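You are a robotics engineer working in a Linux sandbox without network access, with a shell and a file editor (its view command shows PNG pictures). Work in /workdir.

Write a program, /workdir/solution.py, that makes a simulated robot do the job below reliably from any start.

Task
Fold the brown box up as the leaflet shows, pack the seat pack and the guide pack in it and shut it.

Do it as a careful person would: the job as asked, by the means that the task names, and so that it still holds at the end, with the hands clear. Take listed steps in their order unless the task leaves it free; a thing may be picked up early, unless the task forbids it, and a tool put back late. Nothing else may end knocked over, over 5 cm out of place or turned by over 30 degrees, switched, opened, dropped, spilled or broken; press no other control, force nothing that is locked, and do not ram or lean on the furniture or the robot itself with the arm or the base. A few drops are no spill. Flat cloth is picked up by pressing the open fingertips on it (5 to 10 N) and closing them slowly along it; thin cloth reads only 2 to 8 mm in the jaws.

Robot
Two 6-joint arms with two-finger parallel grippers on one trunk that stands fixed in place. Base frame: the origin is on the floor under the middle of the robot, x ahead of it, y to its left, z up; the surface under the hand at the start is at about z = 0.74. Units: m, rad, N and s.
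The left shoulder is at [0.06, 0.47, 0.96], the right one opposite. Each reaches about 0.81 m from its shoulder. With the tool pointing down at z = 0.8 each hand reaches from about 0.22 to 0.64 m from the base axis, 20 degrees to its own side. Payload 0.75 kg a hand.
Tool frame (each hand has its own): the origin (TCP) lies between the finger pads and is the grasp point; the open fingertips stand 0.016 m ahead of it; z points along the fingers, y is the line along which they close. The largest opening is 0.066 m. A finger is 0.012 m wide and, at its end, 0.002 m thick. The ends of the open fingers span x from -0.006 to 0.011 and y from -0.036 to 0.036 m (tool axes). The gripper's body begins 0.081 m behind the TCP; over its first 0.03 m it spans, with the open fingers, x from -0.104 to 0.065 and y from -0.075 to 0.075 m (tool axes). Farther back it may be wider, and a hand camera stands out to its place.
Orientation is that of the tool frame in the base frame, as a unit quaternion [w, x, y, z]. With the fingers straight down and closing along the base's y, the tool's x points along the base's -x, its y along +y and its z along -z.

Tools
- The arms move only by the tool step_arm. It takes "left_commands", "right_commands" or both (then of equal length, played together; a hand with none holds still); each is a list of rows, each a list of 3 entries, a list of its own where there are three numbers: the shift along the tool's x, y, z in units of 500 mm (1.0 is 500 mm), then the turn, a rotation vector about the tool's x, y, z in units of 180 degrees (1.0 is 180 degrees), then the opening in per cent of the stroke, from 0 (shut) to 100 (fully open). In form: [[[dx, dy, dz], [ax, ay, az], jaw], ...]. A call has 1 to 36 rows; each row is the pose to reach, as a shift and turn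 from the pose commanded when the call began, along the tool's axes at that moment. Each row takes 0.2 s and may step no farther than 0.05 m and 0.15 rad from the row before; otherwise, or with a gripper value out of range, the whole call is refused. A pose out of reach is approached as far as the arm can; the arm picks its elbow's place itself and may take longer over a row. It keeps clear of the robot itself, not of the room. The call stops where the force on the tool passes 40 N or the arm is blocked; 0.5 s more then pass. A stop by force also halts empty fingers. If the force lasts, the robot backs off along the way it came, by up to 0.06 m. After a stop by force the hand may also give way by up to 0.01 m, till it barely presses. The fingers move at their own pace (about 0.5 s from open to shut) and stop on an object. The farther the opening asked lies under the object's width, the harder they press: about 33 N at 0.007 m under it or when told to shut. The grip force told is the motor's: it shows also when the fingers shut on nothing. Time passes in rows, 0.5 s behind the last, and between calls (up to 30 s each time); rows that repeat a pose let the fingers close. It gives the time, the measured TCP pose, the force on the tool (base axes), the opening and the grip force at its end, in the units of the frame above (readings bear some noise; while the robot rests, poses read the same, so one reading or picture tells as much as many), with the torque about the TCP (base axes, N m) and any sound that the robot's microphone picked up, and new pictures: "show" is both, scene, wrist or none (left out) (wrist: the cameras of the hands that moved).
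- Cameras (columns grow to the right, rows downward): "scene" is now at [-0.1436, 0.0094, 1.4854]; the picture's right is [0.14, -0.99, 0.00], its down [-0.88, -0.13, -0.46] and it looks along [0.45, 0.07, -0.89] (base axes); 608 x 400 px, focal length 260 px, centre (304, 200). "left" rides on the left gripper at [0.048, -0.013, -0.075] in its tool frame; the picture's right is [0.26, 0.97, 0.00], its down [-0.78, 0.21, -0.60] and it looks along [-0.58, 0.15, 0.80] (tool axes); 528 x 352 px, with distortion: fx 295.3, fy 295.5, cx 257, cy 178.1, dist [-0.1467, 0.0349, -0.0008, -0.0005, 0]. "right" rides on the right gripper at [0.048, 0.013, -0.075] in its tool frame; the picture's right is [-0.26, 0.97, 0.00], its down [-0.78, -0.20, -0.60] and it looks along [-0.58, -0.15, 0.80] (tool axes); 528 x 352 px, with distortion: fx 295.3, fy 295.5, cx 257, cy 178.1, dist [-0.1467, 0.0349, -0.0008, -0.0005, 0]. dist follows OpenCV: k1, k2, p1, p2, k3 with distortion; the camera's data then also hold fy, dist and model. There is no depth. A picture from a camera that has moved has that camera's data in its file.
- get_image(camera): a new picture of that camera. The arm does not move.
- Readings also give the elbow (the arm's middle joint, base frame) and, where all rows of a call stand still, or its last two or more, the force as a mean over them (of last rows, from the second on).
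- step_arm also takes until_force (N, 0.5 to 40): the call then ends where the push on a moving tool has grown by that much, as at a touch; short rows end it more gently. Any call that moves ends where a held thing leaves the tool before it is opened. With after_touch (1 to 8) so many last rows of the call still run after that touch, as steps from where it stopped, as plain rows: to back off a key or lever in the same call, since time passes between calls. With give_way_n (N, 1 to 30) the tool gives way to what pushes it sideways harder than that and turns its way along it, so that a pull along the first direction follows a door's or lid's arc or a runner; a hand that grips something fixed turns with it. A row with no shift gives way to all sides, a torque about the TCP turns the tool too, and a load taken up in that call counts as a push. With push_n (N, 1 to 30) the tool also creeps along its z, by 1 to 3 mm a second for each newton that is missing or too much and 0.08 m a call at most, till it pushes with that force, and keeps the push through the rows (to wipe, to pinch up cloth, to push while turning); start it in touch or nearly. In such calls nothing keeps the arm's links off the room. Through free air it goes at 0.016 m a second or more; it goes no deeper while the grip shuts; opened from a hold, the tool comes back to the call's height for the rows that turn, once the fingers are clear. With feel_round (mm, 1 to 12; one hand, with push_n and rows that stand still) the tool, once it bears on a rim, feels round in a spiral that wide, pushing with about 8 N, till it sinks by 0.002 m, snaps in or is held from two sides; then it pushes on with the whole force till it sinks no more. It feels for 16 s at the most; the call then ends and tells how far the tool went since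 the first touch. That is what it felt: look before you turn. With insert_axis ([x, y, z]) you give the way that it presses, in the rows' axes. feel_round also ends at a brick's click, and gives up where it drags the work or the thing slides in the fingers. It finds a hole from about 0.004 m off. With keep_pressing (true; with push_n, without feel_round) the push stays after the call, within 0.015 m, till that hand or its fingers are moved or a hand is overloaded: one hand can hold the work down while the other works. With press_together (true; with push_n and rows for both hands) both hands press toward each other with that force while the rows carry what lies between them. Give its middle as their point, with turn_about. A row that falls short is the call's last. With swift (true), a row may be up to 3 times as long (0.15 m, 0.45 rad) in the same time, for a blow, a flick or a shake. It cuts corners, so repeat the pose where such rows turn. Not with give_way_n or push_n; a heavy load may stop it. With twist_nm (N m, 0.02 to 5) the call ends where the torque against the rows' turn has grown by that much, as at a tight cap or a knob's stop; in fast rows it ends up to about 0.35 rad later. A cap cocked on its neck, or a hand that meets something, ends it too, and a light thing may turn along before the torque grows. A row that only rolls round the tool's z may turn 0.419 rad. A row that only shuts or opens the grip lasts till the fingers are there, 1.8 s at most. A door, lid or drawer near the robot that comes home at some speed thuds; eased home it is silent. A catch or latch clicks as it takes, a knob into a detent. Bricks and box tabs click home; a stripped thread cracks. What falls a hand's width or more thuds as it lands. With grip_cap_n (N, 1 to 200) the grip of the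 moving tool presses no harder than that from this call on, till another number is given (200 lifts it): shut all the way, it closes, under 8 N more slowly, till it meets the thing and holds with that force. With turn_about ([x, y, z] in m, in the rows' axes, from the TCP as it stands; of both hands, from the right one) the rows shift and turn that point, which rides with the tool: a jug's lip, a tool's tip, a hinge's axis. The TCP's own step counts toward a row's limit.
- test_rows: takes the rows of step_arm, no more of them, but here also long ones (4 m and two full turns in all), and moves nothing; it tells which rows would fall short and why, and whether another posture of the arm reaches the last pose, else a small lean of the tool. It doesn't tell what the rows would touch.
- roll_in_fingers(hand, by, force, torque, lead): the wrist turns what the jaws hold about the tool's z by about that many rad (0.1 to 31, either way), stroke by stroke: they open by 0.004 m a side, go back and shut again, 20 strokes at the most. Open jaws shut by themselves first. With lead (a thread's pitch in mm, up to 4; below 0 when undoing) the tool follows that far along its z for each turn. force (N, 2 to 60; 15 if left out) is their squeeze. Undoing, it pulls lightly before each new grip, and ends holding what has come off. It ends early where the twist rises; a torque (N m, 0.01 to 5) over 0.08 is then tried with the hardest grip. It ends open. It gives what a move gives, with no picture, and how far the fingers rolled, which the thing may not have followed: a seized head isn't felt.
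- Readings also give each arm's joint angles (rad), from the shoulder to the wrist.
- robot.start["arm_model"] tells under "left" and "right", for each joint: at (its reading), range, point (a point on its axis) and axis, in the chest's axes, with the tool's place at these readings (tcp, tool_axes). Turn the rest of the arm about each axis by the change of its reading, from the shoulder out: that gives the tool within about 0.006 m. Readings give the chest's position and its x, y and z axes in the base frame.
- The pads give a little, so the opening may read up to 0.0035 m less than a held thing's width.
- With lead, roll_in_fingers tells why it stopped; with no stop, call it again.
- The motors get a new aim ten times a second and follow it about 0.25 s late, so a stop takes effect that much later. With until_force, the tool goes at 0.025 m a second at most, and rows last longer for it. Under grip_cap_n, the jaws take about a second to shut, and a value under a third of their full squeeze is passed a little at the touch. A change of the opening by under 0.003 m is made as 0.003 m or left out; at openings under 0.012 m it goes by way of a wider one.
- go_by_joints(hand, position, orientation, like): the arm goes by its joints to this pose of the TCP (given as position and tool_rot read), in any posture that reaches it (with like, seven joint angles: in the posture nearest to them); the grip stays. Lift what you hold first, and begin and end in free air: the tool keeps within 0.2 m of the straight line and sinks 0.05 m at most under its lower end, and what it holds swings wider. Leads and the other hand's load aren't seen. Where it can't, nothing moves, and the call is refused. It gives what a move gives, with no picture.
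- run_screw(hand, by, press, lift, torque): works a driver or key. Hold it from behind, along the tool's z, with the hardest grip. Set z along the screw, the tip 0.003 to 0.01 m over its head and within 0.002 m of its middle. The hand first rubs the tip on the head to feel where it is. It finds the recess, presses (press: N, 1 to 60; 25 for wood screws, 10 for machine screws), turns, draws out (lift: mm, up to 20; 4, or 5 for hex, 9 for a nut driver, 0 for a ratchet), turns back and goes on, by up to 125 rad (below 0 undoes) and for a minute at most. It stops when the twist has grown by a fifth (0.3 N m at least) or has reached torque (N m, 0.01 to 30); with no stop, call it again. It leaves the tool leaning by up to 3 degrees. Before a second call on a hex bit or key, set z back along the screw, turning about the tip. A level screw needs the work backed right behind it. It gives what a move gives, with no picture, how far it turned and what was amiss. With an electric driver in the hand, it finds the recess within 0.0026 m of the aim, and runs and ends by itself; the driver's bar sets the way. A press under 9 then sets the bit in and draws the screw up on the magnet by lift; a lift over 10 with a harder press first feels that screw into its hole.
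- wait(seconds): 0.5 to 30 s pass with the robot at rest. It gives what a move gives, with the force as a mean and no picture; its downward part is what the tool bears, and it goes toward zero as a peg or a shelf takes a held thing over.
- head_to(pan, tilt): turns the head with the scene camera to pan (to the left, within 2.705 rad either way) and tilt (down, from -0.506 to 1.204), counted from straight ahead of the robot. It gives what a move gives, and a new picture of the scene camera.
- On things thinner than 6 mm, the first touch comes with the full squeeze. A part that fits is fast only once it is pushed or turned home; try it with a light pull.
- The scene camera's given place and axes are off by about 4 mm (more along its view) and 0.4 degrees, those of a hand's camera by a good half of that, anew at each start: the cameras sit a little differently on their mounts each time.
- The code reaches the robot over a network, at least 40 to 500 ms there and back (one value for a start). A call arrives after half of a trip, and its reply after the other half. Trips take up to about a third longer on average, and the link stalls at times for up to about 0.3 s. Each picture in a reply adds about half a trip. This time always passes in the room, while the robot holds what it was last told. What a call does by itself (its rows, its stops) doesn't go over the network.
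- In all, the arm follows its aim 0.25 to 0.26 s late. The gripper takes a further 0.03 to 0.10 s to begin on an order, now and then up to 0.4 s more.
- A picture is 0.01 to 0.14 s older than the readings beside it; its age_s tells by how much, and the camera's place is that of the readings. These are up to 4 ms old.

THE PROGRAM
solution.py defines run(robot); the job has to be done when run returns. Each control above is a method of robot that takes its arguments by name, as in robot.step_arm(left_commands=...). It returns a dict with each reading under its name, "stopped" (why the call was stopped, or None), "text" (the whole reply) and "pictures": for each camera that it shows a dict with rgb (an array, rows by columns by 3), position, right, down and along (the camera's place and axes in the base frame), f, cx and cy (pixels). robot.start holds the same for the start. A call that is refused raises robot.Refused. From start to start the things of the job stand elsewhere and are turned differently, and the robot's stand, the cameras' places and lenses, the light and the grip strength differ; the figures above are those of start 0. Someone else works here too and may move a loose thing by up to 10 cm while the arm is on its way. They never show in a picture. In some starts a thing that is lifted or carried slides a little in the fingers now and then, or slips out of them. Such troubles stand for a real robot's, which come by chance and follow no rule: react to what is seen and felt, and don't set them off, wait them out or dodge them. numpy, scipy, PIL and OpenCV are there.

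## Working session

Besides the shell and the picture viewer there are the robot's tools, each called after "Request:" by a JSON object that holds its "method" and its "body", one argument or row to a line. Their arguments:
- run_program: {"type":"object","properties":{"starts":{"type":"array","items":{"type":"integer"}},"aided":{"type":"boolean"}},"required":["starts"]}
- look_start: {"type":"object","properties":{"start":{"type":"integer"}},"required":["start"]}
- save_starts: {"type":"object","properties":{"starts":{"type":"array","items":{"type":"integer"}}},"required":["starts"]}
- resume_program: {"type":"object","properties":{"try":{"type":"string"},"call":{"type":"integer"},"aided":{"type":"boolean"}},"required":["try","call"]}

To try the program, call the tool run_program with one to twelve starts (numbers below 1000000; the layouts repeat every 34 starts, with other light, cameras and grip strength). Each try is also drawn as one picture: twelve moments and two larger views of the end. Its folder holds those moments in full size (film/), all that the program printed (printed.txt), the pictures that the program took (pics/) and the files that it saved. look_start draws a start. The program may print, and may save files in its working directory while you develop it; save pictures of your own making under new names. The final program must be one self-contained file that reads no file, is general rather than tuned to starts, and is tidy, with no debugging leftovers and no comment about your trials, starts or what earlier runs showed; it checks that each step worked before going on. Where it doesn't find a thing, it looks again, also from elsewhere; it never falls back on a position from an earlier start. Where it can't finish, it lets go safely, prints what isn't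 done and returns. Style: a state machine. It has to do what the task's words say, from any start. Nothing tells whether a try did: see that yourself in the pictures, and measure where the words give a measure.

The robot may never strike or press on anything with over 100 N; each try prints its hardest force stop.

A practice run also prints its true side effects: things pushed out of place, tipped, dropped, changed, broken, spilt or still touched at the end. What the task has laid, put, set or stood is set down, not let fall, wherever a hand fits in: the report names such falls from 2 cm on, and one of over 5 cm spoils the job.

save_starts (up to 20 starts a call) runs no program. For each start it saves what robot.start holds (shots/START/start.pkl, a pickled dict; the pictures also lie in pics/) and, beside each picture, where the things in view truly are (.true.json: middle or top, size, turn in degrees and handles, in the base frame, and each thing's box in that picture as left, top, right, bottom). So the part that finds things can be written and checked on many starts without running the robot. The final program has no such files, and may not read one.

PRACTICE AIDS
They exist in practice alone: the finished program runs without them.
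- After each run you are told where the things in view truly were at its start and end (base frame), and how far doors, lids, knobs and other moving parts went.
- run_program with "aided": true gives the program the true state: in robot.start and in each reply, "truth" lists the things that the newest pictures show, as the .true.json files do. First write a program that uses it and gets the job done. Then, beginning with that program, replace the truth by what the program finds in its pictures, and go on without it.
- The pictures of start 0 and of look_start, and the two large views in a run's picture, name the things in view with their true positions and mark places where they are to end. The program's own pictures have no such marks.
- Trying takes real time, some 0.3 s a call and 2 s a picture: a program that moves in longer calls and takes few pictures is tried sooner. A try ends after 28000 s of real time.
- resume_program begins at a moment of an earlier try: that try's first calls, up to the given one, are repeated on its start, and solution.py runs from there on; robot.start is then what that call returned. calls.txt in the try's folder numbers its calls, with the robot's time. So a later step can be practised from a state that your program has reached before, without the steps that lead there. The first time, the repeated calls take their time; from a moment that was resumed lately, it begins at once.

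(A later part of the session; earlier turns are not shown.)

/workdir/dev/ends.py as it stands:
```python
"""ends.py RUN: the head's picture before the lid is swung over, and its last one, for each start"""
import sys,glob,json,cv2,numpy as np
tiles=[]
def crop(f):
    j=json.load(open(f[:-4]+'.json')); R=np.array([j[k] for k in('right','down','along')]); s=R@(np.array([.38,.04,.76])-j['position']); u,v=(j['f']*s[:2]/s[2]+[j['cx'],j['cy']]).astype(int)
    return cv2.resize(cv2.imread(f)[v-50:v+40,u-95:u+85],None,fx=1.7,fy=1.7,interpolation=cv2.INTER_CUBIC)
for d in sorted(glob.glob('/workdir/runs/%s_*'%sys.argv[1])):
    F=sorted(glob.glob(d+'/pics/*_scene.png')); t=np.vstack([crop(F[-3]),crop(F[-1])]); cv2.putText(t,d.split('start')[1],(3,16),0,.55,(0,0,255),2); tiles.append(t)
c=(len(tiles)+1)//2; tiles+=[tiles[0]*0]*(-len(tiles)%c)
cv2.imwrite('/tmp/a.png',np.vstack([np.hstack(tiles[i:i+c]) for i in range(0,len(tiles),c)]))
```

Request:
{"method": "run_program", "body": {
  "starts": [212,213,214,215,216,217,218,219,220,221,222,223],
  "aided": false
}}

```text
start 212: the program ran to its end; ended at 1146 s after 439 calls; force stops 3, the hardest at 40 N; side effects: none; picture: runs/093_start212/film.png
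truly, at the start (base frame, m): brown box middle [0.382, -0.108, 0.741], turned -166.0 degrees; seat pack middle [0.336, 0.194, 0.752], turned 141.0 degrees; brown box inside top [0.383, -0.11, 0.743], turned -166.0 degrees; guide pack middle [0.473, 0.167, 0.75], turned 153.0 degrees; brown box right side middle [0.282, -0.132, 0.741], turned to 0.0 degrees (shut 90.0, open 0.0); brown box front wall middle [0.36, -0.017, 0.741], turned to -0.0 degrees (shut 90.0, open 0.0); brown box right front ear middle [0.259, -0.04, 0.741], turned to -0.0 degrees (shut 90.0, open 0.0); brown box wall top middle [0.354, 0.007, 0.741], turned to -0.0 degrees (shut 90.0, open 0.0); brown box inner wall middle [0.348, 0.031, 0.741], turned to 0.0 degrees (shut 90.0, open 0.0); brown box back wall middle [0.404, -0.198, 0.741], turned to -0.0 degrees (shut 90.0, open 0.0); brown box right back ear middle [0.304, -0.222, 0.741], turned to 0.0 degrees (shut 90.0, open 0.0); brown box left side middle [0.482, -0.083, 0.741], turned to 0.0 degrees (shut 90.0, open 0.0); brown box left front ear middle [0.459, 0.009, 0.741], turned to -0.0 degrees (shut 90.0, open 0.0); brown box left back ear middle [0.504, -0.173, 0.741], turned to 0.0 degrees (shut 90.0, open 0.0); brown box lid middle [0.425, -0.284, 0.741], turned to 0.0 degrees (shut 90.0, open 0.0); brown box right lid wing middle [0.335, -0.309, 0.741], turned to 0.0 degrees (shut 90.0, open 0.0)
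truly, at the end (base frame, m): brown box inside top [0.366, 0.027, 0.743], turned -180.0 degrees; brown box wall top middle [0.365, 0.097, 0.784], turned to 90.7 degrees (shut 90.0, open 0.0); brown box back wall middle [0.366, -0.043, 0.763], turned to 90.4 degrees (shut 90.0, open 0.0); brown box front wall middle [0.365, 0.1, 0.763], turned to 89.3 degrees (shut 90.0, open 0.0); brown box inner wall middle [0.365, 0.093, 0.763], turned to 88.3 degrees (shut 90.0, open 0.0); brown box lid middle [0.366, 0.024, 0.781], turned to 92.4 degrees (shut 90.0, open 0.0); brown box right lid wing middle [0.288, 0.025, 0.765], turned to 87.5 degrees (shut 90.0, open 0.0); brown box right side middle [0.284, 0.028, 0.763], turned to 89.5 degrees (shut 90.0, open 0.0); brown box left side middle [0.447, 0.029, 0.763], turned to 89.4 degrees (shut 90.0, open 0.0); leaflet middle [0.726, -0.2, 0.873], turned -85.0 degrees
truly, parts that move: brown box right side turns from 90 (shut) to 0 (open) degrees: 0 at the start, 0 to 141.1 on the way, 89.5 at the end; brown box front wall turns from 90 (shut) to 0 (open) degrees: -0 at the start, -3.6 to 90.6 on the way, 89.3 at the end; brown box right front ear turns from 90 (shut) to 0 (open) degrees: -0 at the start, -14 to 146.4 on the way, 89.5 at the end; brown box wall top turns from 90 (shut) to 0 (open) degrees: -0 at the start, -0.1 to 94.9 on the way, 90.7 at the end; brown box inner wall turns from 90 (shut) to 0 (open) degrees: 0 at the start, 0 to 121.9 on the way, 88.3 at the end; brown box back wall turns from 90 (shut) to 0 (open) degrees: -0 at the start, -1.4 to 90.6 on the way, 90.4 at the end; brown box right back ear turns from 90 (shut) to 0 (open) degrees: 0 at the start, -14 to 146 on the way, 89.8 at the end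; brown box left side turns from 90 (shut) to 0 (open) degrees: 0 at the start, 0 to 143.4 on the way, 89.4 at the end

start 213: the program ran to its end; ended at 1155 s after 414 calls; force stops 1, the hardest at 40 N; side effects: none; picture: runs/093_start213/film.png
truly, at the start (base frame, m): brown box middle [0.435, -0.109, 0.741], turned 152.0 degrees; seat pack middle [0.33, 0.197, 0.752], turned 105.0 degrees; brown box inside top [0.434, -0.11, 0.743], turned 152.0 degrees; guide pack middle [0.417, 0.146, 0.75], turned 106.0 degrees; brown box right side middle [0.343, -0.061, 0.741], turned to 0.0 degrees (shut 90.0, open 0.0); brown box right back ear middle [0.3, -0.143, 0.741], turned to 0.0 degrees (shut 90.0, open 0.0); brown box back wall middle [0.391, -0.191, 0.741], turned to -0.0 degrees (shut 90.0, open 0.0); brown box right front ear middle [0.387, 0.023, 0.741], turned to -0.0 degrees (shut 90.0, open 0.0); brown box right lid wing middle [0.267, -0.229, 0.741], turned to 0.0 degrees (shut 90.0, open 0.0); brown box front wall middle [0.478, -0.026, 0.741], turned to -0.0 degrees (shut 90.0, open 0.0); brown box lid middle [0.351, -0.269, 0.741], turned to 0.0 degrees (shut 90.0, open 0.0); brown box wall top middle [0.489, -0.004, 0.741], turned to -0.0 degrees (shut 90.0, open 0.0); brown box left side middle [0.526, -0.156, 0.741], turned to 0.0 degrees (shut 90.0, open 0.0); brown box left back ear middle [0.483, -0.238, 0.741], turned to 0.0 degrees (shut 90.0, open 0.0); brown box inner wall middle [0.5, 0.018, 0.741], turned to 0.0 degrees (shut 90.0, open 0.0); brown box left lid wing middle [0.432, -0.315, 0.741], turned to 0.0 degrees (shut 90.0, open 0.0)
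truly, at the end (base frame, m): brown box inside top [0.368, 0.032, 0.743], turned -180.0 degrees; brown box wall top middle [0.367, 0.102, 0.785], turned to 90.6 degrees (shut 90.0, open 0.0); brown box front wall middle [0.367, 0.106, 0.763], turned to 89.3 degrees (shut 90.0, open 0.0); brown box back wall middle [0.368, -0.038, 0.763], turned to 89.9 degrees (shut 90.0, open 0.0); brown box inner wall middle [0.367, 0.099, 0.763], turned to 88.4 degrees (shut 90.0, open 0.0); brown box lid middle [0.368, 0.029, 0.782], turned to 92.6 degrees (shut 90.0, open 0.0); brown box right side middle [0.286, 0.033, 0.763], turned to 89.6 degrees (shut 90.0, open 0.0); brown box left side middle [0.449, 0.034, 0.763], turned to 89.5 degrees (shut 90.0, open 0.0); leaflet middle [0.711, -0.221, 0.873], turned -86.0 degrees
truly, parts that move: brown box right side turns from 90 (shut) to 0 (open) degrees: 0 at the start, 0 to 142.2 on the way, 89.6 at the end; brown box right back ear turns from 90 (shut) to 0 (open) degrees: 0 at the start, -17.6 to 145.9 on the way, 89.5 at the end; brown box back wall turns from 90 (shut) to 0 (open) degrees: -0 at the start, -1 to 90.7 on the way, 89.9 at the end; brown box right front ear turns from 90 (shut) to 0 (open) degrees: -0 at the start, -17.6 to 146.5 on the way, 89.5 at the end; brown box right lid wing turns from 90 (shut) to 0 (open) degrees: 0 at the start, -0.3 to 144.7 on the way, 87.5 at the end; brown box front wall turns from 90 (shut) to 0 (open) degrees: -0 at the start, -5 to 90.6 on the way, 89.3 at the end; brown box lid turns from 90 (shut) to 0 (open) degrees: 0 at the start, -1 to 92.7 on the way, 92.6 at the end; brown box wall top turns from 90 (shut) to 0 (open) degrees: -0 at the start, -0.1 to 94.8 on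 the way, 90.6 at the end

start 214: the program ran to its end; ended at 1196 s after 413 calls; force stops 0; side effects: none; picture: runs/093_start214/film.png
truly, at the start (base frame, m): brown box middle [0.471, -0.151, 0.741], turned -163.0 degrees; seat pack middle [0.432, 0.154, 0.752], turned 30.0 degrees; brown box inside top [0.472, -0.152, 0.743], turned -163.0 degrees; guide pack middle [0.589, 0.186, 0.75], turned -53.0 degrees; brown box right front ear middle [0.345, -0.09, 0.741], turned to -0.0 degrees (shut 90.0, open 0.0); brown box right side middle [0.373, -0.181, 0.741], turned to 0.0 degrees (shut 90.0, open 0.0); brown box inner wall middle [0.429, -0.014, 0.741], turned to 0.0 degrees (shut 90.0, open 0.0); brown box wall top middle [0.437, -0.038, 0.741], turned to -0.0 degrees (shut 90.0, open 0.0); brown box front wall middle [0.444, -0.061, 0.741], turned to -0.0 degrees (shut 90.0, open 0.0); brown box right back ear middle [0.4, -0.269, 0.741], turned to 0.0 degrees (shut 90.0, open 0.0); brown box back wall middle [0.499, -0.24, 0.741], turned to -0.0 degrees (shut 90.0, open 0.0); brown box left front ear middle [0.542, -0.029, 0.741], turned to -0.0 degrees (shut 90.0, open 0.0); brown box left side middle [0.57, -0.12, 0.741], turned to 0.0 degrees (shut 90.0, open 0.0); brown box right lid wing middle [0.437, -0.354, 0.741], turned to 0.0 degrees (shut 90.0, open 0.0); brown box lid middle [0.525, -0.324, 0.741], turned to 0.0 degrees (shut 90.0, open 0.0); brown box left back ear middle [0.597, -0.209, 0.741], turned to 0.0 degrees (shut 90.0, open 0.0)
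truly, at the end (base frame, m): brown box inside top [0.368, 0.026, 0.743], turned 180.0 degrees; brown box wall top middle [0.368, 0.096, 0.784], turned to 90.7 degrees (shut 90.0, open 0.0); brown box front wall middle [0.368, 0.099, 0.763], turned to 89.3 degrees (shut 90.0, open 0.0); brown box back wall middle [0.367, -0.045, 0.763], turned to 86.9 degrees (shut 90.0, open 0.0); brown box lid flap middle [0.368, 0.088, 0.77], turned to 87.3 degrees (shut 90.0, open 0.0); brown box inner wall middle [0.368, 0.092, 0.763], turned to 88.3 degrees (shut 90.0, open 0.0); brown box lid middle [0.368, 0.02, 0.786], turned to 91.9 degrees (shut 90.0, open 0.0); brown box right lid wing middle [0.29, 0.024, 0.77], turned to 87.4 degrees (shut 90.0, open 0.0); brown box right side middle [0.286, 0.028, 0.763], turned to 89.6 degrees (shut 90.0, open 0.0); brown box left side middle [0.45, 0.027, 0.763], turned to 89.4 degrees (shut 90.0, open 0.0)
truly, parts that move: brown box right front ear turns from 90 (shut) to 0 (open) degrees: -0 at the start, -14.9 to 145.7 on the way, 89.5 at the end; brown box right side turns from 90 (shut) to 0 (open) degrees: 0 at the start, 0 to 141.5 on the way, 89.6 at the end; brown box inner wall turns from 90 (shut) to 0 (open) degrees: 0 at the start, 0 to 121.1 on the way, 88.3 at the end; brown box wall top turns from 90 (shut) to 0 (open) degrees: -0 at the start, -0.1 to 95 on the way, 90.7 at the end; brown box front wall turns from 90 (shut) to 0 (open) degrees: -0 at the start, -3.4 to 90.6 on the way, 89.3 at the end; brown box right back ear turns from 90 (shut) to 0 (open) degrees: 0 at the start, -1.2 to 147.1 on the way, 89.3 at the end; brown box back wall turns from 90 (shut) to 0 (open) degrees: -0 at the start, -0.9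 to 90.6 on the way, 86.9 at the end; brown box left front ear turns from 90 (shut) to 0 (open) degrees: -0 at the start, -24 to 146.3 on the way, 89.7 at the end

start 215: the program ran to its end; ended at 1140 s after 413 calls; force stops 2, the hardest at 41 N; side effects: none; picture: runs/093_start215/film.png
truly, at the start (base frame, m): brown box middle [0.423, -0.222, 0.741], turned 166.0 degrees; seat pack middle [0.357, 0.148, 0.752], turned -60.0 degrees; brown box inside top [0.423, -0.224, 0.743], turned 166.0 degrees; guide pack middle [0.535, 0.14, 0.75], turned 176.0 degrees; brown box right side middle [0.323, -0.197, 0.741], turned to 0.0 degrees (shut 90.0, open 0.0); brown box right front ear middle [0.346, -0.105, 0.741], turned to -0.0 degrees (shut 90.0, open 0.0); brown box front wall middle [0.446, -0.131, 0.741], turned to -0.0 degrees (shut 90.0, open 0.0); brown box right back ear middle [0.301, -0.287, 0.741], turned to 0.0 degrees (shut 90.0, open 0.0); brown box back wall middle [0.401, -0.313, 0.741], turned to -0.0 degrees (shut 90.0, open 0.0); brown box wall top middle [0.452, -0.107, 0.741], turned to -0.0 degrees (shut 90.0, open 0.0); brown box inner wall middle [0.458, -0.083, 0.741], turned to 0.0 degrees (shut 90.0, open 0.0); brown box left side middle [0.524, -0.247, 0.741], turned to 0.0 degrees (shut 90.0, open 0.0); brown box left front ear middle [0.546, -0.154, 0.741], turned to -0.0 degrees (shut 90.0, open 0.0); brown box left back ear middle [0.501, -0.337, 0.741], turned to 0.0 degrees (shut 90.0, open 0.0); brown box right lid wing middle [0.289, -0.378, 0.741], turned to 0.0 degrees (shut 90.0, open 0.0); brown box lid middle [0.38, -0.398, 0.741], turned to 0.0 degrees (shut 90.0, open 0.0)
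truly, at the end (base frame, m): brown box inside top [0.368, 0.032, 0.743], turned -180.0 degrees; brown box wall top middle [0.368, 0.102, 0.784], turned to 91.1 degrees (shut 90.0, open 0.0); brown box front wall middle [0.368, 0.105, 0.763], turned to 89.3 degrees (shut 90.0, open 0.0); brown box back wall middle [0.369, -0.039, 0.763], turned to 89.2 degrees (shut 90.0, open 0.0); brown box inner wall middle [0.368, 0.098, 0.763], turned to 88.0 degrees (shut 90.0, open 0.0); brown box lid middle [0.368, 0.028, 0.781], turned to 93.5 degrees (shut 90.0, open 0.0); brown box right side middle [0.287, 0.033, 0.763], turned to 89.5 degrees (shut 90.0, open 0.0); brown box left side middle [0.45, 0.034, 0.763], turned to 89.5 degrees (shut 90.0, open 0.0)
truly, parts that move: brown box right side turns from 90 (shut) to 0 (open) degrees: 0 at the start, 0 to 144.5 on the way, 89.5 at the end; brown box right front ear turns from 90 (shut) to 0 (open) degrees: -0 at the start, -23.9 to 145.8 on the way, 89.5 at the end; brown box front wall turns from 90 (shut) to 0 (open) degrees: -0 at the start, -2.3 to 90.6 on the way, 89.3 at the end; brown box right back ear turns from 90 (shut) to 0 (open) degrees: 0 at the start, -23.9 to 146.6 on the way, 89.5 at the end; brown box back wall turns from 90 (shut) to 0 (open) degrees: -0 at the start, -0.9 to 90.6 on the way, 89.2 at the end; brown box wall top turns from 90 (shut) to 0 (open) degrees: -0 at the start, -0.1 to 95 on the way, 91.1 at the end; brown box inner wall turns from 90 (shut) to 0 (open) degrees: 0 at the start, 0 to 121.7 on the way, 88 at the end; brown box left side turns from 90 (shut) to 0 (open) degrees: 0 at the start, 0 to 141.3 on the way, 89.5 at the end

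start 216: the program ran to its end; ended at 1232 s after 465 calls; force stops 1, the hardest at 40 N; side effects: none; picture: runs/093_start216/film.png
truly, at the start (base frame, m): brown box middle [0.529, -0.181, 0.741], turned 2.0 degrees; seat pack middle [0.43, 0.244, 0.752], turned 84.0 degrees; brown box inside top [0.529, -0.179, 0.743], turned 2.0 degrees; guide pack middle [0.548, 0.283, 0.75], turned 121.0 degrees; brown box lid flap middle [0.518, 0.083, 0.741], turned to 0.0 degrees (shut 90.0, open 0.0); brown box left lid wing middle [0.428, -0.001, 0.741], turned to 0.0 degrees (shut 90.0, open 0.0); brown box left side middle [0.426, -0.185, 0.741], turned to 0.0 degrees (shut 90.0, open 0.0); brown box lid middle [0.521, 0.0, 0.741], turned to 0.0 degrees (shut 90.0, open 0.0); brown box left back ear middle [0.422, -0.093, 0.741], turned to 0.0 degrees (shut 90.0, open 0.0); brown box left front ear middle [0.43, -0.281, 0.741], turned to -0.0 degrees (shut 90.0, open 0.0); brown box right lid wing middle [0.614, 0.007, 0.741], turned to 0.0 degrees (shut 90.0, open 0.0); brown box back wall middle [0.525, -0.088, 0.741], turned to -0.0 degrees (shut 90.0, open 0.0); brown box front wall middle [0.533, -0.274, 0.741], turned to -0.0 degrees (shut 90.0, open 0.0); brown box wall top middle [0.534, -0.299, 0.741], turned to -0.0 degrees (shut 90.0, open 0.0); brown box inner wall middle [0.535, -0.324, 0.741], turned to 0.0 degrees (shut 90.0, open 0.0); brown box right back ear middle [0.628, -0.084, 0.741], turned to 0.0 degrees (shut 90.0, open 0.0)
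truly, at the end (base frame, m): brown box inside top [0.367, 0.031, 0.743], turned -180.0 degrees; brown box wall top middle [0.367, 0.101, 0.784], turned to 91.0 degrees (shut 90.0, open 0.0); brown box front wall middle [0.367, 0.105, 0.763], turned to 89.3 degrees (shut 90.0, open 0.0); brown box back wall middle [0.367, -0.039, 0.763], turned to 89.5 degrees (shut 90.0, open 0.0); brown box inner wall middle [0.367, 0.098, 0.763], turned to 88.1 degrees (shut 90.0, open 0.0); brown box lid middle [0.367, 0.027, 0.781], turned to 93.3 degrees (shut 90.0, open 0.0); brown box right side middle [0.285, 0.032, 0.763], turned to 89.5 degrees (shut 90.0, open 0.0); brown box left side middle [0.449, 0.033, 0.763], turned to 89.5 degrees (shut 90.0, open 0.0)
truly, parts that move: brown box lid flap turns from 90 (shut) to 0 (open) degrees: 0 at the start, -15.2 to 133.5 on the way, 86.8 at the end; brown box left lid wing turns from 90 (shut) to 0 (open) degrees: 0 at the start, 0 to 144.5 on the way, 87.5 at the end; brown box left side turns from 90 (shut) to 0 (open) degrees: 0 at the start, 0 to 143 on the way, 89.5 at the end; brown box lid turns from 90 (shut) to 0 (open) degrees: 0 at the start, -3.2 to 93.9 on the way, 93.3 at the end; brown box left back ear turns from 90 (shut) to 0 (open) degrees: 0 at the start, -20 to 146.8 on the way, 89.5 at the end; brown box left front ear turns from 90 (shut) to 0 (open) degrees: -0 at the start, -20 to 146.3 on the way, 89.6 at the end; brown box right lid wing turns from 90 (shut) to 0 (open) degrees: 0 at the start, -0.2 to 144.8 on the way, 87.5 at the end; brown box back wall turns from 90 (shut) to 0 (open) degrees: -0 at the start, -1.1 to 90.6 on the way, 89.5 at the end

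start 217: the program ran to its end; ended at 1189 s after 454 calls; force stops 1, the hardest at 40 N; side effects: none; picture: runs/093_start217/film.png
truly, at the start (base frame, m): brown box middle [0.391, -0.258, 0.741], turned -176.0 degrees; seat pack middle [0.336, 0.17, 0.752], turned -169.0 degrees; brown box inside top [0.392, -0.26, 0.743], turned -176.0 degrees; guide pack middle [0.488, 0.155, 0.75], turned 20.0 degrees; brown box back wall middle [0.399, -0.351, 0.741], turned to -0.0 degrees (shut 90.0, open 0.0); brown box left back ear middle [0.501, -0.343, 0.741], turned to 0.0 degrees (shut 90.0, open 0.0); brown box lid middle [0.405, -0.439, 0.741], turned to 0.0 degrees (shut 90.0, open 0.0); brown box left lid wing middle [0.498, -0.434, 0.741], turned to 0.0 degrees (shut 90.0, open 0.0); brown box left side middle [0.494, -0.25, 0.741], turned to 0.0 degrees (shut 90.0, open 0.0); brown box right back ear middle [0.296, -0.358, 0.741], turned to 0.0 degrees (shut 90.0, open 0.0); brown box right lid wing middle [0.313, -0.449, 0.741], turned to 0.0 degrees (shut 90.0, open 0.0); leaflet middle [0.675, -0.272, 0.873], turned -88.0 degrees; brown box lid flap middle [0.412, -0.522, 0.741], turned to 0.0 degrees (shut 90.0, open 0.0); brown box right side middle [0.289, -0.266, 0.741], turned to 0.0 degrees (shut 90.0, open 0.0); brown box inner wall middle [0.381, -0.116, 0.741], turned to 0.0 degrees (shut 90.0, open 0.0); brown box front wall middle [0.384, -0.165, 0.741], turned to -0.0 degrees (shut 90.0, open 0.0)
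truly, at the end (base frame, m): brown box inside top [0.374, 0.028, 0.743], turned -180.0 degrees; brown box wall top middle [0.374, 0.099, 0.784], turned to 91.0 degrees (shut 90.0, open 0.0); brown box front wall middle [0.374, 0.102, 0.763], turned to 89.3 degrees (shut 90.0, open 0.0); brown box back wall middle [0.374, -0.042, 0.763], turned to 88.4 degrees (shut 90.0, open 0.0); brown box inner wall middle [0.374, 0.095, 0.763], turned to 88.1 degrees (shut 90.0, open 0.0); leaflet middle [0.675, -0.272, 0.873], turned -88.0 degrees; brown box lid middle [0.374, 0.024, 0.783], turned to 92.9 degrees (shut 90.0, open 0.0); brown box right side middle [0.292, 0.03, 0.763], turned to 89.5 degrees (shut 90.0, open 0.0); brown box left side middle [0.456, 0.03, 0.763], turned to 89.5 degrees (shut 90.0, open 0.0)
truly, parts that move: brown box back wall turns from 90 (shut) to 0 (open) degrees: -0 at the start, -1.4 to 90.6 on the way, 88.4 at the end; brown box left back ear turns from 90 (shut) to 0 (open) degrees: 0 at the start, -25.4 to 146.3 on the way, 86.9 at the end; brown box lid turns from 90 (shut) to 0 (open) degrees: 0 at the start, -1.1 to 93.3 on the way, 92.9 at the end; brown box left lid wing turns from 90 (shut) to 0 (open) degrees: 0 at the start, 0 to 145.2 on the way, 87.4 at the end; brown box left side turns from 90 (shut) to 0 (open) degrees: 0 at the start, 0 to 145.1 on the way, 89.5 at the end; brown box right back ear turns from 90 (shut) to 0 (open) degrees: 0 at the start, -2.3 to 145.9 on the way, 86.8 at the end; brown box right lid wing turns from 90 (shut) to 0 (open) degrees: 0 at the start, -0.4 to 143.7 on the way, 87.4 at the end; brown box lid flap turns from 90 (shut) to 0 (open) degrees: 0 at the start, -10.6 to 134.3 on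 the way, 87 at the end
crease_front: the front wall lies flat

start 218: the program ran to its end; ended at 1120 s after 424 calls; force stops 3, the hardest at 40 N; side effects: none; picture: runs/093_start218/film.png
truly, at the start (base frame, m): brown box middle [0.477, -0.164, 0.741], turned 174.0 degrees; seat pack middle [0.439, 0.145, 0.752], turned 33.0 degrees; brown box inside top [0.476, -0.165, 0.743], turned 174.0 degrees; guide pack middle [0.571, 0.128, 0.75], turned -121.0 degrees; brown box right back ear middle [0.365, -0.245, 0.741], turned to 0.0 degrees (shut 90.0, open 0.0); brown box right front ear middle [0.384, -0.058, 0.741], turned to -0.0 degrees (shut 90.0, open 0.0); brown box right side middle [0.374, -0.153, 0.741], turned to 0.0 degrees (shut 90.0, open 0.0); brown box right lid wing middle [0.365, -0.337, 0.741], turned to 0.0 degrees (shut 90.0, open 0.0); brown box back wall middle [0.467, -0.256, 0.741], turned to -0.0 degrees (shut 90.0, open 0.0); brown box inner wall middle [0.492, -0.022, 0.741], turned to 0.0 degrees (shut 90.0, open 0.0); brown box wall top middle [0.489, -0.046, 0.741], turned to -0.0 degrees (shut 90.0, open 0.0); brown box lid middle [0.458, -0.344, 0.741], turned to 0.0 degrees (shut 90.0, open 0.0); brown box front wall middle [0.486, -0.071, 0.741], turned to -0.0 degrees (shut 90.0, open 0.0); brown box lid flap middle [0.449, -0.427, 0.741], turned to 0.0 degrees (shut 90.0, open 0.0); brown box left back ear middle [0.569, -0.266, 0.741], turned to 0.0 degrees (shut 90.0, open 0.0); brown box left side middle [0.579, -0.174, 0.741], turned to 0.0 degrees (shut 90.0, open 0.0)
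truly, at the end (base frame, m): brown box wall top middle [0.365, 0.097, 0.785], turned to 90.4 degrees (shut 90.0, open 0.0); brown box front wall middle [0.365, 0.101, 0.763], turned to 89.3 degrees (shut 90.0, open 0.0); brown box back wall middle [0.366, -0.044, 0.763], turned to 88.3 degrees (shut 90.0, open 0.0); brown box inner wall middle [0.365, 0.093, 0.763], turned to 88.7 degrees (shut 90.0, open 0.0); brown box lid flap middle [0.365, 0.089, 0.765], turned to 87.2 degrees (shut 90.0, open 0.0); brown box lid middle [0.365, 0.022, 0.783], turned to 92.6 degrees (shut 90.0, open 0.0); brown box right side middle [0.284, 0.028, 0.763], turned to 89.4 degrees (shut 90.0, open 0.0); brown box left side middle [0.447, 0.029, 0.763], turned to 89.4 degrees (shut 90.0, open 0.0)
truly, parts that move: brown box right back ear turns from 90 (shut) to 0 (open) degrees: 0 at the start, -9.1 to 146.9 on the way, 89.4 at the end; brown box right front ear turns from 90 (shut) to 0 (open) degrees: -0 at the start, -22.5 to 145.4 on the way, 89.5 at the end; brown box right side turns from 90 (shut) to 0 (open) degrees: 0 at the start, 0 to 144 on the way, 89.4 at the end; brown box right lid wing turns from 90 (shut) to 0 (open) degrees: 0 at the start, -0.1 to 144.5 on the way, 87.4 at the end; brown box back wall turns from 90 (shut) to 0 (open) degrees: -0 at the start, -1 to 90.6 on the way, 88.3 at the end; brown box inner wall turns from 90 (shut) to 0 (open) degrees: 0 at the start, 0 to 122 on the way, 88.7 at the end; brown box wall top turns from 90 (shut) to 0 (open) degrees: -0 at the start, -0.1 to 95 on the way, 90.4 at the end; brown box lid turns from 90 (shut) to 0 (open) degrees: 0 at the start, -1.2 to 93 on the way, 92.6 at the end

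start 219: the program ran to its end; ended at 1031 s after 403 calls; force stops 2, the hardest at 40 N; side effects: none; picture: runs/093_start219/film.png
truly, at the start (base frame, m): brown box middle [0.431, -0.014, 0.741], turned 155.0 degrees; seat pack middle [0.397, 0.213, 0.752], turned 49.0 degrees; brown box inside top [0.43, -0.015, 0.743], turned 155.0 degrees; guide pack middle [0.492, 0.207, 0.75], turned -36.0 degrees; brown box right front ear middle [0.378, 0.117, 0.741], turned to -0.0 degrees (shut 90.0, open 0.0); brown box inner wall middle [0.491, 0.115, 0.741], turned to 0.0 degrees (shut 90.0, open 0.0); brown box right back ear middle [0.298, -0.053, 0.741], turned to 0.0 degrees (shut 90.0, open 0.0); brown box wall top middle [0.481, 0.093, 0.741], turned to -0.0 degrees (shut 90.0, open 0.0); brown box right lid wing middle [0.268, -0.14, 0.741], turned to 0.0 degrees (shut 90.0, open 0.0); brown box front wall middle [0.47, 0.071, 0.741], turned to -0.0 degrees (shut 90.0, open 0.0); brown box right side middle [0.337, 0.03, 0.741], turned to 0.0 degrees (shut 90.0, open 0.0); brown box back wall middle [0.391, -0.098, 0.741], turned to -0.0 degrees (shut 90.0, open 0.0); brown box lid middle [0.353, -0.178, 0.741], turned to 0.0 degrees (shut 90.0, open 0.0); brown box lid flap middle [0.318, -0.253, 0.741], turned to 0.0 degrees (shut 90.0, open 0.0); brown box left back ear middle [0.484, -0.141, 0.741], turned to 0.0 degrees (shut 90.0, open 0.0); brown box left lid wing middle [0.436, -0.22, 0.741], turned to 0.0 degrees (shut 90.0, open 0.0)
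truly, at the end (base frame, m): brown box inside top [0.37, 0.027, 0.743], turned 180.0 degrees; brown box wall top middle [0.37, 0.098, 0.784], turned to 90.8 degrees (shut 90.0, open 0.0); brown box front wall middle [0.37, 0.101, 0.763], turned to 89.3 degrees (shut 90.0, open 0.0); brown box back wall middle [0.37, -0.042, 0.763], turned to 90.5 degrees (shut 90.0, open 0.0); brown box inner wall middle [0.37, 0.094, 0.763], turned to 88.2 degrees (shut 90.0, open 0.0); brown box lid middle [0.37, 0.025, 0.781], turned to 92.3 degrees (shut 90.0, open 0.0); brown box right side middle [0.288, 0.029, 0.763], turned to 89.5 degrees (shut 90.0, open 0.0); brown box left side middle [0.452, 0.029, 0.763], turned to 89.5 degrees (shut 90.0, open 0.0); leaflet middle [0.757, -0.134, 0.873], turned -71.0 degrees
truly, parts that move: brown box right front ear turns from 90 (shut) to 0 (open) degrees: -0 at the start, -25.9 to 145.7 on the way, 89.5 at the end; brown box inner wall turns from 90 (shut) to 0 (open) degrees: 0 at the start, 0 to 122.2 on the way, 88.2 at the end; brown box right back ear turns from 90 (shut) to 0 (open) degrees: 0 at the start, -10.9 to 146.3 on the way, 90 at the end; brown box wall top turns from 90 (shut) to 0 (open) degrees: -0 at the start, -0.1 to 94.8 on the way, 90.8 at the end; brown box right lid wing turns from 90 (shut) to 0 (open) degrees: 0 at the start, 0 to 145 on the way, 87.5 at the end; brown box front wall turns from 90 (shut) to 0 (open) degrees: -0 at the start, -2.2 to 90.6 on the way, 89.3 at the end; brown box right side turns from 90 (shut) to 0 (open) degrees: 0 at the start, 0 to 145.2 on the way, 89.5 at the end; brown box back wall turns from 90 (shut) to 0 (open) degrees: -0 at the start, -1 to 90.6 on the way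, 90.5 at the end

start 220: the program ran to its end; ended at 1171 s after 411 calls; force stops 2, the hardest at 40 N; side effects: none; picture: runs/093_start220/film.png
truly, at the start (base frame, m): brown box middle [0.436, -0.062, 0.741], turned 178.0 degrees; seat pack middle [0.32, 0.204, 0.752], turned -100.0 degrees; brown box inside top [0.436, -0.064, 0.743], turned 178.0 degrees; guide pack middle [0.468, 0.232, 0.75], turned -49.0 degrees; brown box right back ear middle [0.33, -0.151, 0.741], turned to 0.0 degrees (shut 90.0, open 0.0); brown box right side middle [0.332, -0.059, 0.741], turned to 0.0 degrees (shut 90.0, open 0.0); brown box back wall middle [0.433, -0.155, 0.741], turned to -0.0 degrees (shut 90.0, open 0.0); brown box right lid wing middle [0.336, -0.243, 0.741], turned to 0.0 degrees (shut 90.0, open 0.0); brown box lid middle [0.43, -0.243, 0.741], turned to 0.0 degrees (shut 90.0, open 0.0); brown box right front ear middle [0.336, 0.037, 0.741], turned to -0.0 degrees (shut 90.0, open 0.0); brown box front wall middle [0.439, 0.031, 0.741], turned to -0.0 degrees (shut 90.0, open 0.0); brown box left back ear middle [0.535, -0.158, 0.741], turned to 0.0 degrees (shut 90.0, open 0.0); brown box wall top middle [0.439, 0.056, 0.741], turned to -0.0 degrees (shut 90.0, open 0.0); brown box inner wall middle [0.44, 0.081, 0.741], turned to 0.0 degrees (shut 90.0, open 0.0); brown box left side middle [0.539, -0.065, 0.741], turned to 0.0 degrees (shut 90.0, open 0.0); brown box lid flap middle [0.427, -0.327, 0.741], turned to 0.0 degrees (shut 90.0, open 0.0)
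truly, at the end (base frame, m): brown box inside top [0.371, 0.026, 0.743], turned 180.0 degrees; brown box wall top middle [0.371, 0.096, 0.785], turned to 90.3 degrees (shut 90.0, open 0.0); brown box back wall middle [0.37, -0.045, 0.763], turned to 88.8 degrees (shut 90.0, open 0.0); brown box front wall middle [0.371, 0.099, 0.763], turned to 89.3 degrees (shut 90.0, open 0.0); brown box inner wall middle [0.371, 0.092, 0.763], turned to 88.8 degrees (shut 90.0, open 0.0); brown box lid middle [0.371, 0.022, 0.781], turned to 93.7 degrees (shut 90.0, open 0.0); brown box right side middle [0.289, 0.028, 0.763], turned to 89.5 degrees (shut 90.0, open 0.0); brown box left side middle [0.452, 0.027, 0.763], turned to 89.5 degrees (shut 90.0, open 0.0); leaflet middle [0.733, -0.116, 0.873], turned -108.0 degrees
truly, parts that move: brown box right back ear turns from 90 (shut) to 0 (open) degrees: 0 at the start, -26.7 to 145.9 on the way, 89.5 at the end; brown box right side turns from 90 (shut) to 0 (open) degrees: 0 at the start, 0 to 145.5 on the way, 89.5 at the end; brown box back wall turns from 90 (shut) to 0 (open) degrees: -0 at the start, -1 to 90.6 on the way, 88.8 at the end; brown box right lid wing turns from 90 (shut) to 0 (open) degrees: 0 at the start, 0 to 144.7 on the way, 87.5 at the end; brown box lid turns from 90 (shut) to 0 (open) degrees: 0 at the start, -3.7 to 93.7 on the way, 93.7 at the end; brown box right front ear turns from 90 (shut) to 0 (open) degrees: -0 at the start, -26.7 to 146 on the way, 89.5 at the end; brown box front wall turns from 90 (shut) to 0 (open) degrees: -0 at the start, -4 to 90.6 on the way, 89.3 at the end; brown box left back ear turns from 90 (shut) to 0 (open) degrees: 0 at the start, -14.1 to 146.6 on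 the way, 86.8 at the end
clear_table: the seat pack is not where it was

start 221: the program ran to its end; ended at 1144 s after 405 calls; force stops 1, the hardest at 40 N; side effects: none; picture: runs/093_start221/film.png
truly, at the start (base frame, m): brown box middle [0.388, 0.015, 0.741], turned 175.0 degrees; seat pack middle [0.349, 0.347, 0.752], turned 72.0 degrees; brown box inside top [0.388, 0.013, 0.743], turned 175.0 degrees; guide pack middle [0.453, 0.274, 0.75], turned -45.0 degrees; brown box back wall middle [0.38, -0.078, 0.741], turned to -0.0 degrees (shut 90.0, open 0.0); brown box right back ear middle [0.277, -0.068, 0.741], turned to 0.0 degrees (shut 90.0, open 0.0); brown box right side middle [0.285, 0.024, 0.741], turned to 0.0 degrees (shut 90.0, open 0.0); brown box lid middle [0.372, -0.165, 0.741], turned to 0.0 degrees (shut 90.0, open 0.0); brown box right lid wing middle [0.279, -0.16, 0.741], turned to 0.0 degrees (shut 90.0, open 0.0); brown box left back ear middle [0.482, -0.086, 0.741], turned to 0.0 degrees (shut 90.0, open 0.0); brown box left side middle [0.491, 0.006, 0.741], turned to 0.0 degrees (shut 90.0, open 0.0); brown box left lid wing middle [0.465, -0.176, 0.741], turned to 0.0 degrees (shut 90.0, open 0.0); brown box front wall middle [0.396, 0.108, 0.741], turned to -0.0 degrees (shut 90.0, open 0.0); brown box right front ear middle [0.293, 0.119, 0.741], turned to -0.0 degrees (shut 90.0, open 0.0); brown box lid flap middle [0.365, -0.249, 0.741], turned to 0.0 degrees (shut 90.0, open 0.0); brown box wall top middle [0.398, 0.133, 0.741], turned to -0.0 degrees (shut 90.0, open 0.0)
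truly, at the end (base frame, m): brown box inside top [0.368, 0.025, 0.743], turned 179.0 degrees; brown box wall top middle [0.369, 0.095, 0.785], turned to 90.4 degrees (shut 90.0, open 0.0); brown box front wall middle [0.369, 0.099, 0.763], turned to 89.3 degrees (shut 90.0, open 0.0); brown box back wall middle [0.368, -0.045, 0.763], turned to 89.8 degrees (shut 90.0, open 0.0); brown box inner wall middle [0.369, 0.092, 0.763], turned to 88.6 degrees (shut 90.0, open 0.0); brown box lid middle [0.368, 0.022, 0.782], turned to 92.7 degrees (shut 90.0, open 0.0); brown box right side middle [0.287, 0.028, 0.763], turned to 89.6 degrees (shut 90.0, open 0.0); brown box right lid wing middle [0.291, 0.025, 0.765], turned to 87.5 degrees (shut 90.0, open 0.0); brown box left side middle [0.45, 0.026, 0.763], turned to 89.6 degrees (shut 90.0, open 0.0); leaflet middle [0.701, -0.083, 0.873], turned -109.0 degrees
truly, parts that move: brown box back wall turns from 90 (shut) to 0 (open) degrees: -0 at the start, -1 to 90.7 on the way, 89.8 at the end; brown box right back ear turns from 90 (shut) to 0 (open) degrees: 0 at the start, -14.6 to 146.2 on the way, 89.5 at the end; brown box right side turns from 90 (shut) to 0 (open) degrees: 0 at the start, 0 to 141.3 on the way, 89.6 at the end; brown box lid turns from 90 (shut) to 0 (open) degrees: 0 at the start, -2 to 92.7 on the way, 92.7 at the end; brown box right lid wing turns from 90 (shut) to 0 (open) degrees: 0 at the start, -0.1 to 145.1 on the way, 87.5 at the end; brown box left back ear turns from 90 (shut) to 0 (open) degrees: 0 at the start, -19.5 to 146.5 on the way, 89.5 at the end; brown box left side turns from 90 (shut) to 0 (open) degrees: 0 at the start, 0 to 142.8 on the way, 89.6 at the end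; brown box left lid wing turns from 90 (shut) to 0 (open) degrees: 0 at the start, -0.3 to 144.4 on the way, 87.5 at the end

start 222: the program ran to its end; ended at 1062 s after 407 calls; force stops 2, the hardest at 40 N; side effects: none; picture: runs/093_start222/film.png
truly, at the start (base frame, m): brown box middle [0.376, 0.014, 0.741], turned -146.0 degrees; seat pack middle [0.34, 0.221, 0.752], turned 35.0 degrees; brown box inside top [0.377, 0.013, 0.743], turned -146.0 degrees; guide pack middle [0.459, 0.2, 0.75], turned -12.0 degrees; brown box right side middle [0.29, -0.044, 0.741], turned to 0.0 degrees (shut 90.0, open 0.0); brown box right back ear middle [0.343, -0.121, 0.741], turned to 0.0 degrees (shut 90.0, open 0.0); brown box back wall middle [0.428, -0.063, 0.741], turned to -0.0 degrees (shut 90.0, open 0.0); brown box right lid wing middle [0.402, -0.191, 0.741], turned to 0.0 degrees (shut 90.0, open 0.0); brown box right front ear middle [0.237, 0.035, 0.741], turned to -0.0 degrees (shut 90.0, open 0.0); brown box front wall middle [0.323, 0.091, 0.741], turned to -0.0 degrees (shut 90.0, open 0.0); brown box lid middle [0.478, -0.136, 0.741], turned to 0.0 degrees (shut 90.0, open 0.0); brown box left front ear middle [0.407, 0.151, 0.741], turned to -0.0 degrees (shut 90.0, open 0.0); brown box left side middle [0.461, 0.072, 0.741], turned to 0.0 degrees (shut 90.0, open 0.0); brown box left back ear middle [0.513, -0.005, 0.741], turned to 0.0 degrees (shut 90.0, open 0.0); brown box wall top middle [0.309, 0.112, 0.741], turned to -0.0 degrees (shut 90.0, open 0.0); brown box inner wall middle [0.295, 0.132, 0.741], turned to 0.0 degrees (shut 90.0, open 0.0)
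truly, at the end (base frame, m): brown box inside top [0.375, 0.032, 0.743], turned -180.0 degrees; brown box wall top middle [0.375, 0.102, 0.784], turned to 90.7 degrees (shut 90.0, open 0.0); brown box front wall middle [0.375, 0.105, 0.763], turned to 89.3 degrees (shut 90.0, open 0.0); brown box back wall middle [0.375, -0.039, 0.763], turned to 89.0 degrees (shut 90.0, open 0.0); brown box inner wall middle [0.375, 0.098, 0.763], turned to 88.4 degrees (shut 90.0, open 0.0); brown box lid middle [0.375, 0.028, 0.781], turned to 93.8 degrees (shut 90.0, open 0.0); brown box right side middle [0.293, 0.033, 0.763], turned to 89.6 degrees (shut 90.0, open 0.0); brown box left side middle [0.457, 0.034, 0.763], turned to 89.5 degrees (shut 90.0, open 0.0); leaflet middle [0.688, -0.081, 0.873], turned -80.0 degrees
truly, parts that move: brown box right side turns from 90 (shut) to 0 (open) degrees: 0 at the start, 0 to 142.1 on the way, 89.6 at the end; brown box right back ear turns from 90 (shut) to 0 (open) degrees: 0 at the start, -17.4 to 146 on the way, 89.5 at the end; brown box back wall turns from 90 (shut) to 0 (open) degrees: -0 at the start, -1 to 90.6 on the way, 89 at the end; brown box right lid wing turns from 90 (shut) to 0 (open) degrees: 0 at the start, 0 to 145 on the way, 87.5 at the end; brown box right front ear turns from 90 (shut) to 0 (open) degrees: -0 at the start, -17.5 to 146.2 on the way, 89.5 at the end; brown box front wall turns from 90 (shut) to 0 (open) degrees: -0 at the start, -3.9 to 90.6 on the way, 89.3 at the end; brown box lid turns from 90 (shut) to 0 (open) degrees: 0 at the start, -1 to 93.9 on the way, 93.8 at the end; brown box left front ear turns from 90 (shut) to 0 (open) degrees: -0 at the start, -17 to 145.2 on the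 way, 89.5 at the end

start 223: the program ran to its end; ended at 1087 s after 414 calls; force stops 1, the hardest at 40 N; side effects: none; picture: runs/093_start223/film.png
truly, at the start (base frame, m): brown box middle [0.368, -0.125, 0.741], turned 151.0 degrees; seat pack middle [0.347, 0.139, 0.752], turned -75.0 degrees; brown box inside top [0.367, -0.126, 0.743], turned 151.0 degrees; guide pack middle [0.461, 0.12, 0.75], turned 37.0 degrees; brown box right side middle [0.278, -0.075, 0.741], turned to 0.0 degrees (shut 90.0, open 0.0); brown box back wall middle [0.322, -0.206, 0.741], turned to -0.0 degrees (shut 90.0, open 0.0); brown box right back ear middle [0.233, -0.156, 0.741], turned to 0.0 degrees (shut 90.0, open 0.0); brown box front wall middle [0.413, -0.044, 0.741], turned to -0.0 degrees (shut 90.0, open 0.0); brown box right front ear middle [0.324, 0.009, 0.741], turned to -0.0 degrees (shut 90.0, open 0.0); brown box wall top middle [0.425, -0.022, 0.741], turned to -0.0 degrees (shut 90.0, open 0.0); brown box inner wall middle [0.437, 0.0, 0.741], turned to 0.0 degrees (shut 90.0, open 0.0); brown box left side middle [0.458, -0.175, 0.741], turned to 0.0 degrees (shut 90.0, open 0.0); brown box left back ear middle [0.412, -0.256, 0.741], turned to 0.0 degrees (shut 90.0, open 0.0); brown box lid middle [0.279, -0.283, 0.741], turned to 0.0 degrees (shut 90.0, open 0.0); brown box left front ear middle [0.504, -0.092, 0.741], turned to -0.0 degrees (shut 90.0, open 0.0); brown box right lid wing middle [0.197, -0.24, 0.741], turned to 0.0 degrees (shut 90.0, open 0.0)
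truly, at the end (base frame, m): brown box inside top [0.361, 0.028, 0.743], turned -180.0 degrees; brown box wall top middle [0.361, 0.098, 0.785], turned to 90.0 degrees (shut 90.0, open 0.0); brown box front wall middle [0.361, 0.101, 0.763], turned to 89.3 degrees (shut 90.0, open 0.0); brown box back wall middle [0.362, -0.042, 0.763], turned to 90.5 degrees (shut 90.0, open 0.0); brown box inner wall middle [0.361, 0.094, 0.763], turned to 89.1 degrees (shut 90.0, open 0.0); brown box lid middle [0.361, 0.025, 0.781], turned to 92.3 degrees (shut 90.0, open 0.0); brown box right side middle [0.28, 0.029, 0.763], turned to 89.6 degrees (shut 90.0, open 0.0); brown box left side middle [0.443, 0.03, 0.763], turned to 89.5 degrees (shut 90.0, open 0.0); leaflet middle [0.713, -0.161, 0.873], turned -80.0 degrees
truly, parts that move: brown box right side turns from 90 (shut) to 0 (open) degrees: 0 at the start, 0 to 143.6 on the way, 89.6 at the end; brown box back wall turns from 90 (shut) to 0 (open) degrees: -0 at the start, -1 to 90.7 on the way, 90.5 at the end; brown box right back ear turns from 90 (shut) to 0 (open) degrees: 0 at the start, -21.4 to 146 on the way, 90 at the end; brown box front wall turns from 90 (shut) to 0 (open) degrees: -0 at the start, -3.5 to 90.6 on the way, 89.3 at the end; brown box right front ear turns from 90 (shut) to 0 (open) degrees: -0 at the start, -21.4 to 146.1 on the way, 89.5 at the end; brown box wall top turns from 90 (shut) to 0 (open) degrees: -0 at the start, -0 to 94.5 on the way, 90 at the end; brown box inner wall turns from 90 (shut) to 0 (open) degrees: 0 at the start, 0 to 122.7 on the way, 89.1 at the end; brown box left side turns from 90 (shut) to 0 (open) degrees: 0 at the start, 0 to 142.3 on the way,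 89.5 at the end
```

```bash
cd /workdir && python3 dev/ends.py 093; ls -d runs/093* 2>/dev/null || ls | head -50; cmp solution.py /tmp/solution_093.py && echo same; wc solution.py
```

```text
runs/093_start212
runs/093_start213
runs/093_start214
runs/093_start215
runs/093_start216
runs/093_start217
runs/093_start218
runs/093_start219
runs/093_start220
runs/093_start221
runs/093_start222
runs/093_start223
same
 1747 10584 87844 solution.py
```

View /tmp/a.png

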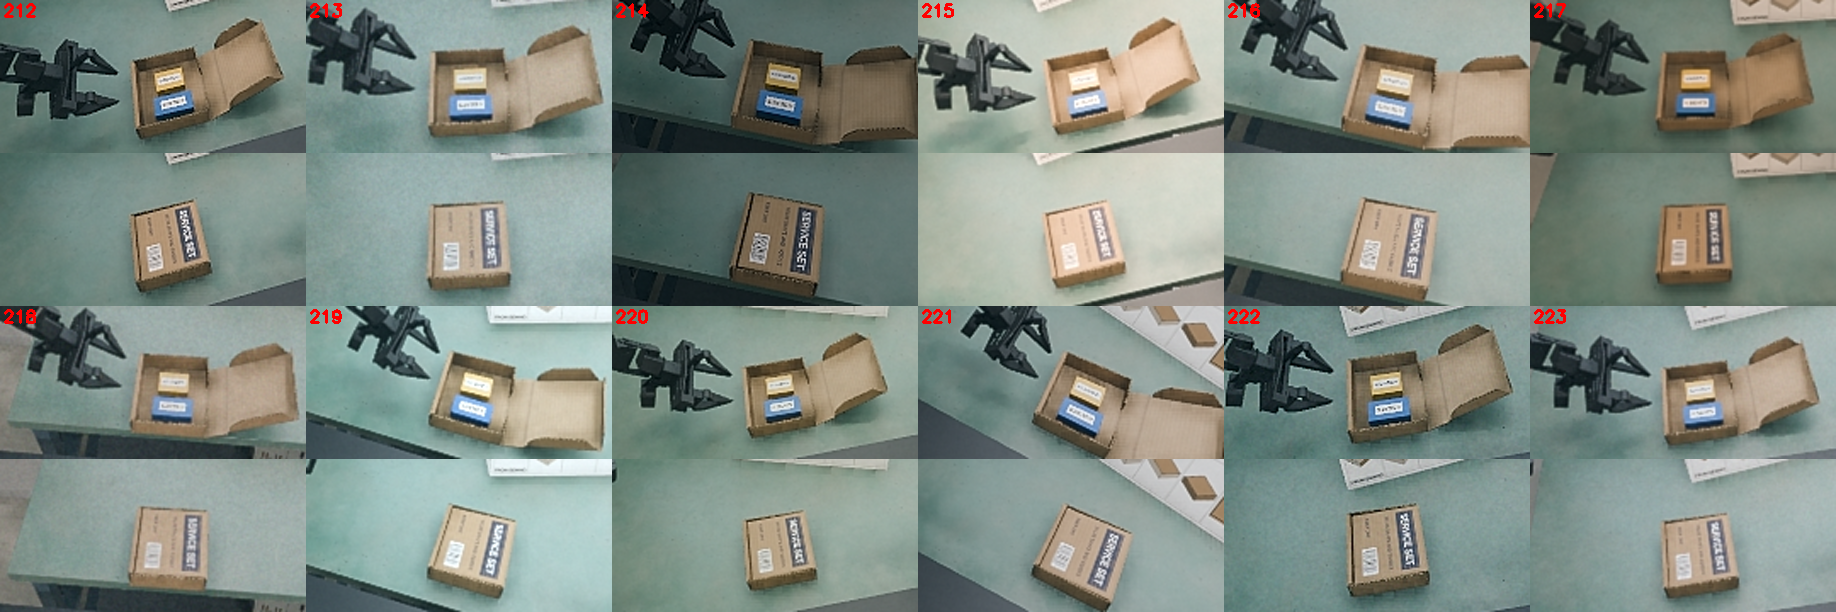

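```bash
cd /workdir && cat dev/ends.py; ls runs/093_start214 runs/093_start214/film; cat runs/093_start214/printed.txt
```

```text
"""ends.py RUN: the head's picture before the lid is swung over, and its last one, for each start"""
import sys,glob,json,cv2,numpy as np
tiles=[]
def crop(f):
    j=json.load(open(f[:-4]+'.json')); R=np.array([j[k] for k in('right','down','along')]); s=R@(np.array([.38,.04,.76])-j['position']); u,v=(j['f']*s[:2]/s[2]+[j['cx'],j['cy']]).astype(int)
    return cv2.resize(cv2.imread(f)[v-50:v+40,u-95:u+85],None,fx=1.7,fy=1.7,interpolation=cv2.INTER_CUBIC)
for d in sorted(glob.glob('/workdir/runs/%s_*'%sys.argv[1])):
    F=sorted(glob.glob(d+'/pics/*_scene.png')); t=np.vstack([crop(F[-3]),crop(F[-1])]); cv2.putText(t,d.split('start')[1],(3,16),0,.55,(0,0,255),2); tiles.append(t)
c=(len(tiles)+1)//2; tiles+=[tiles[0]*0]*(-len(tiles)%c)
cv2.imwrite('/tmp/a.png',np.vstack([np.hstack(tiles[i:i+c]) for i in range(0,len(tiles),c)]))
runs/093_start214:
calls.txt
film
film.png
pics
printed.txt
solution.py

runs/093_start214/film:
00_0s.png
01_120s.png
02_259s.png
03_435s.png
04_594s.png
05_717s.png
06_868s.png
07_971s.png
08_997s.png
09_1015s.png
10_1048s.png
11_1196s.png
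```

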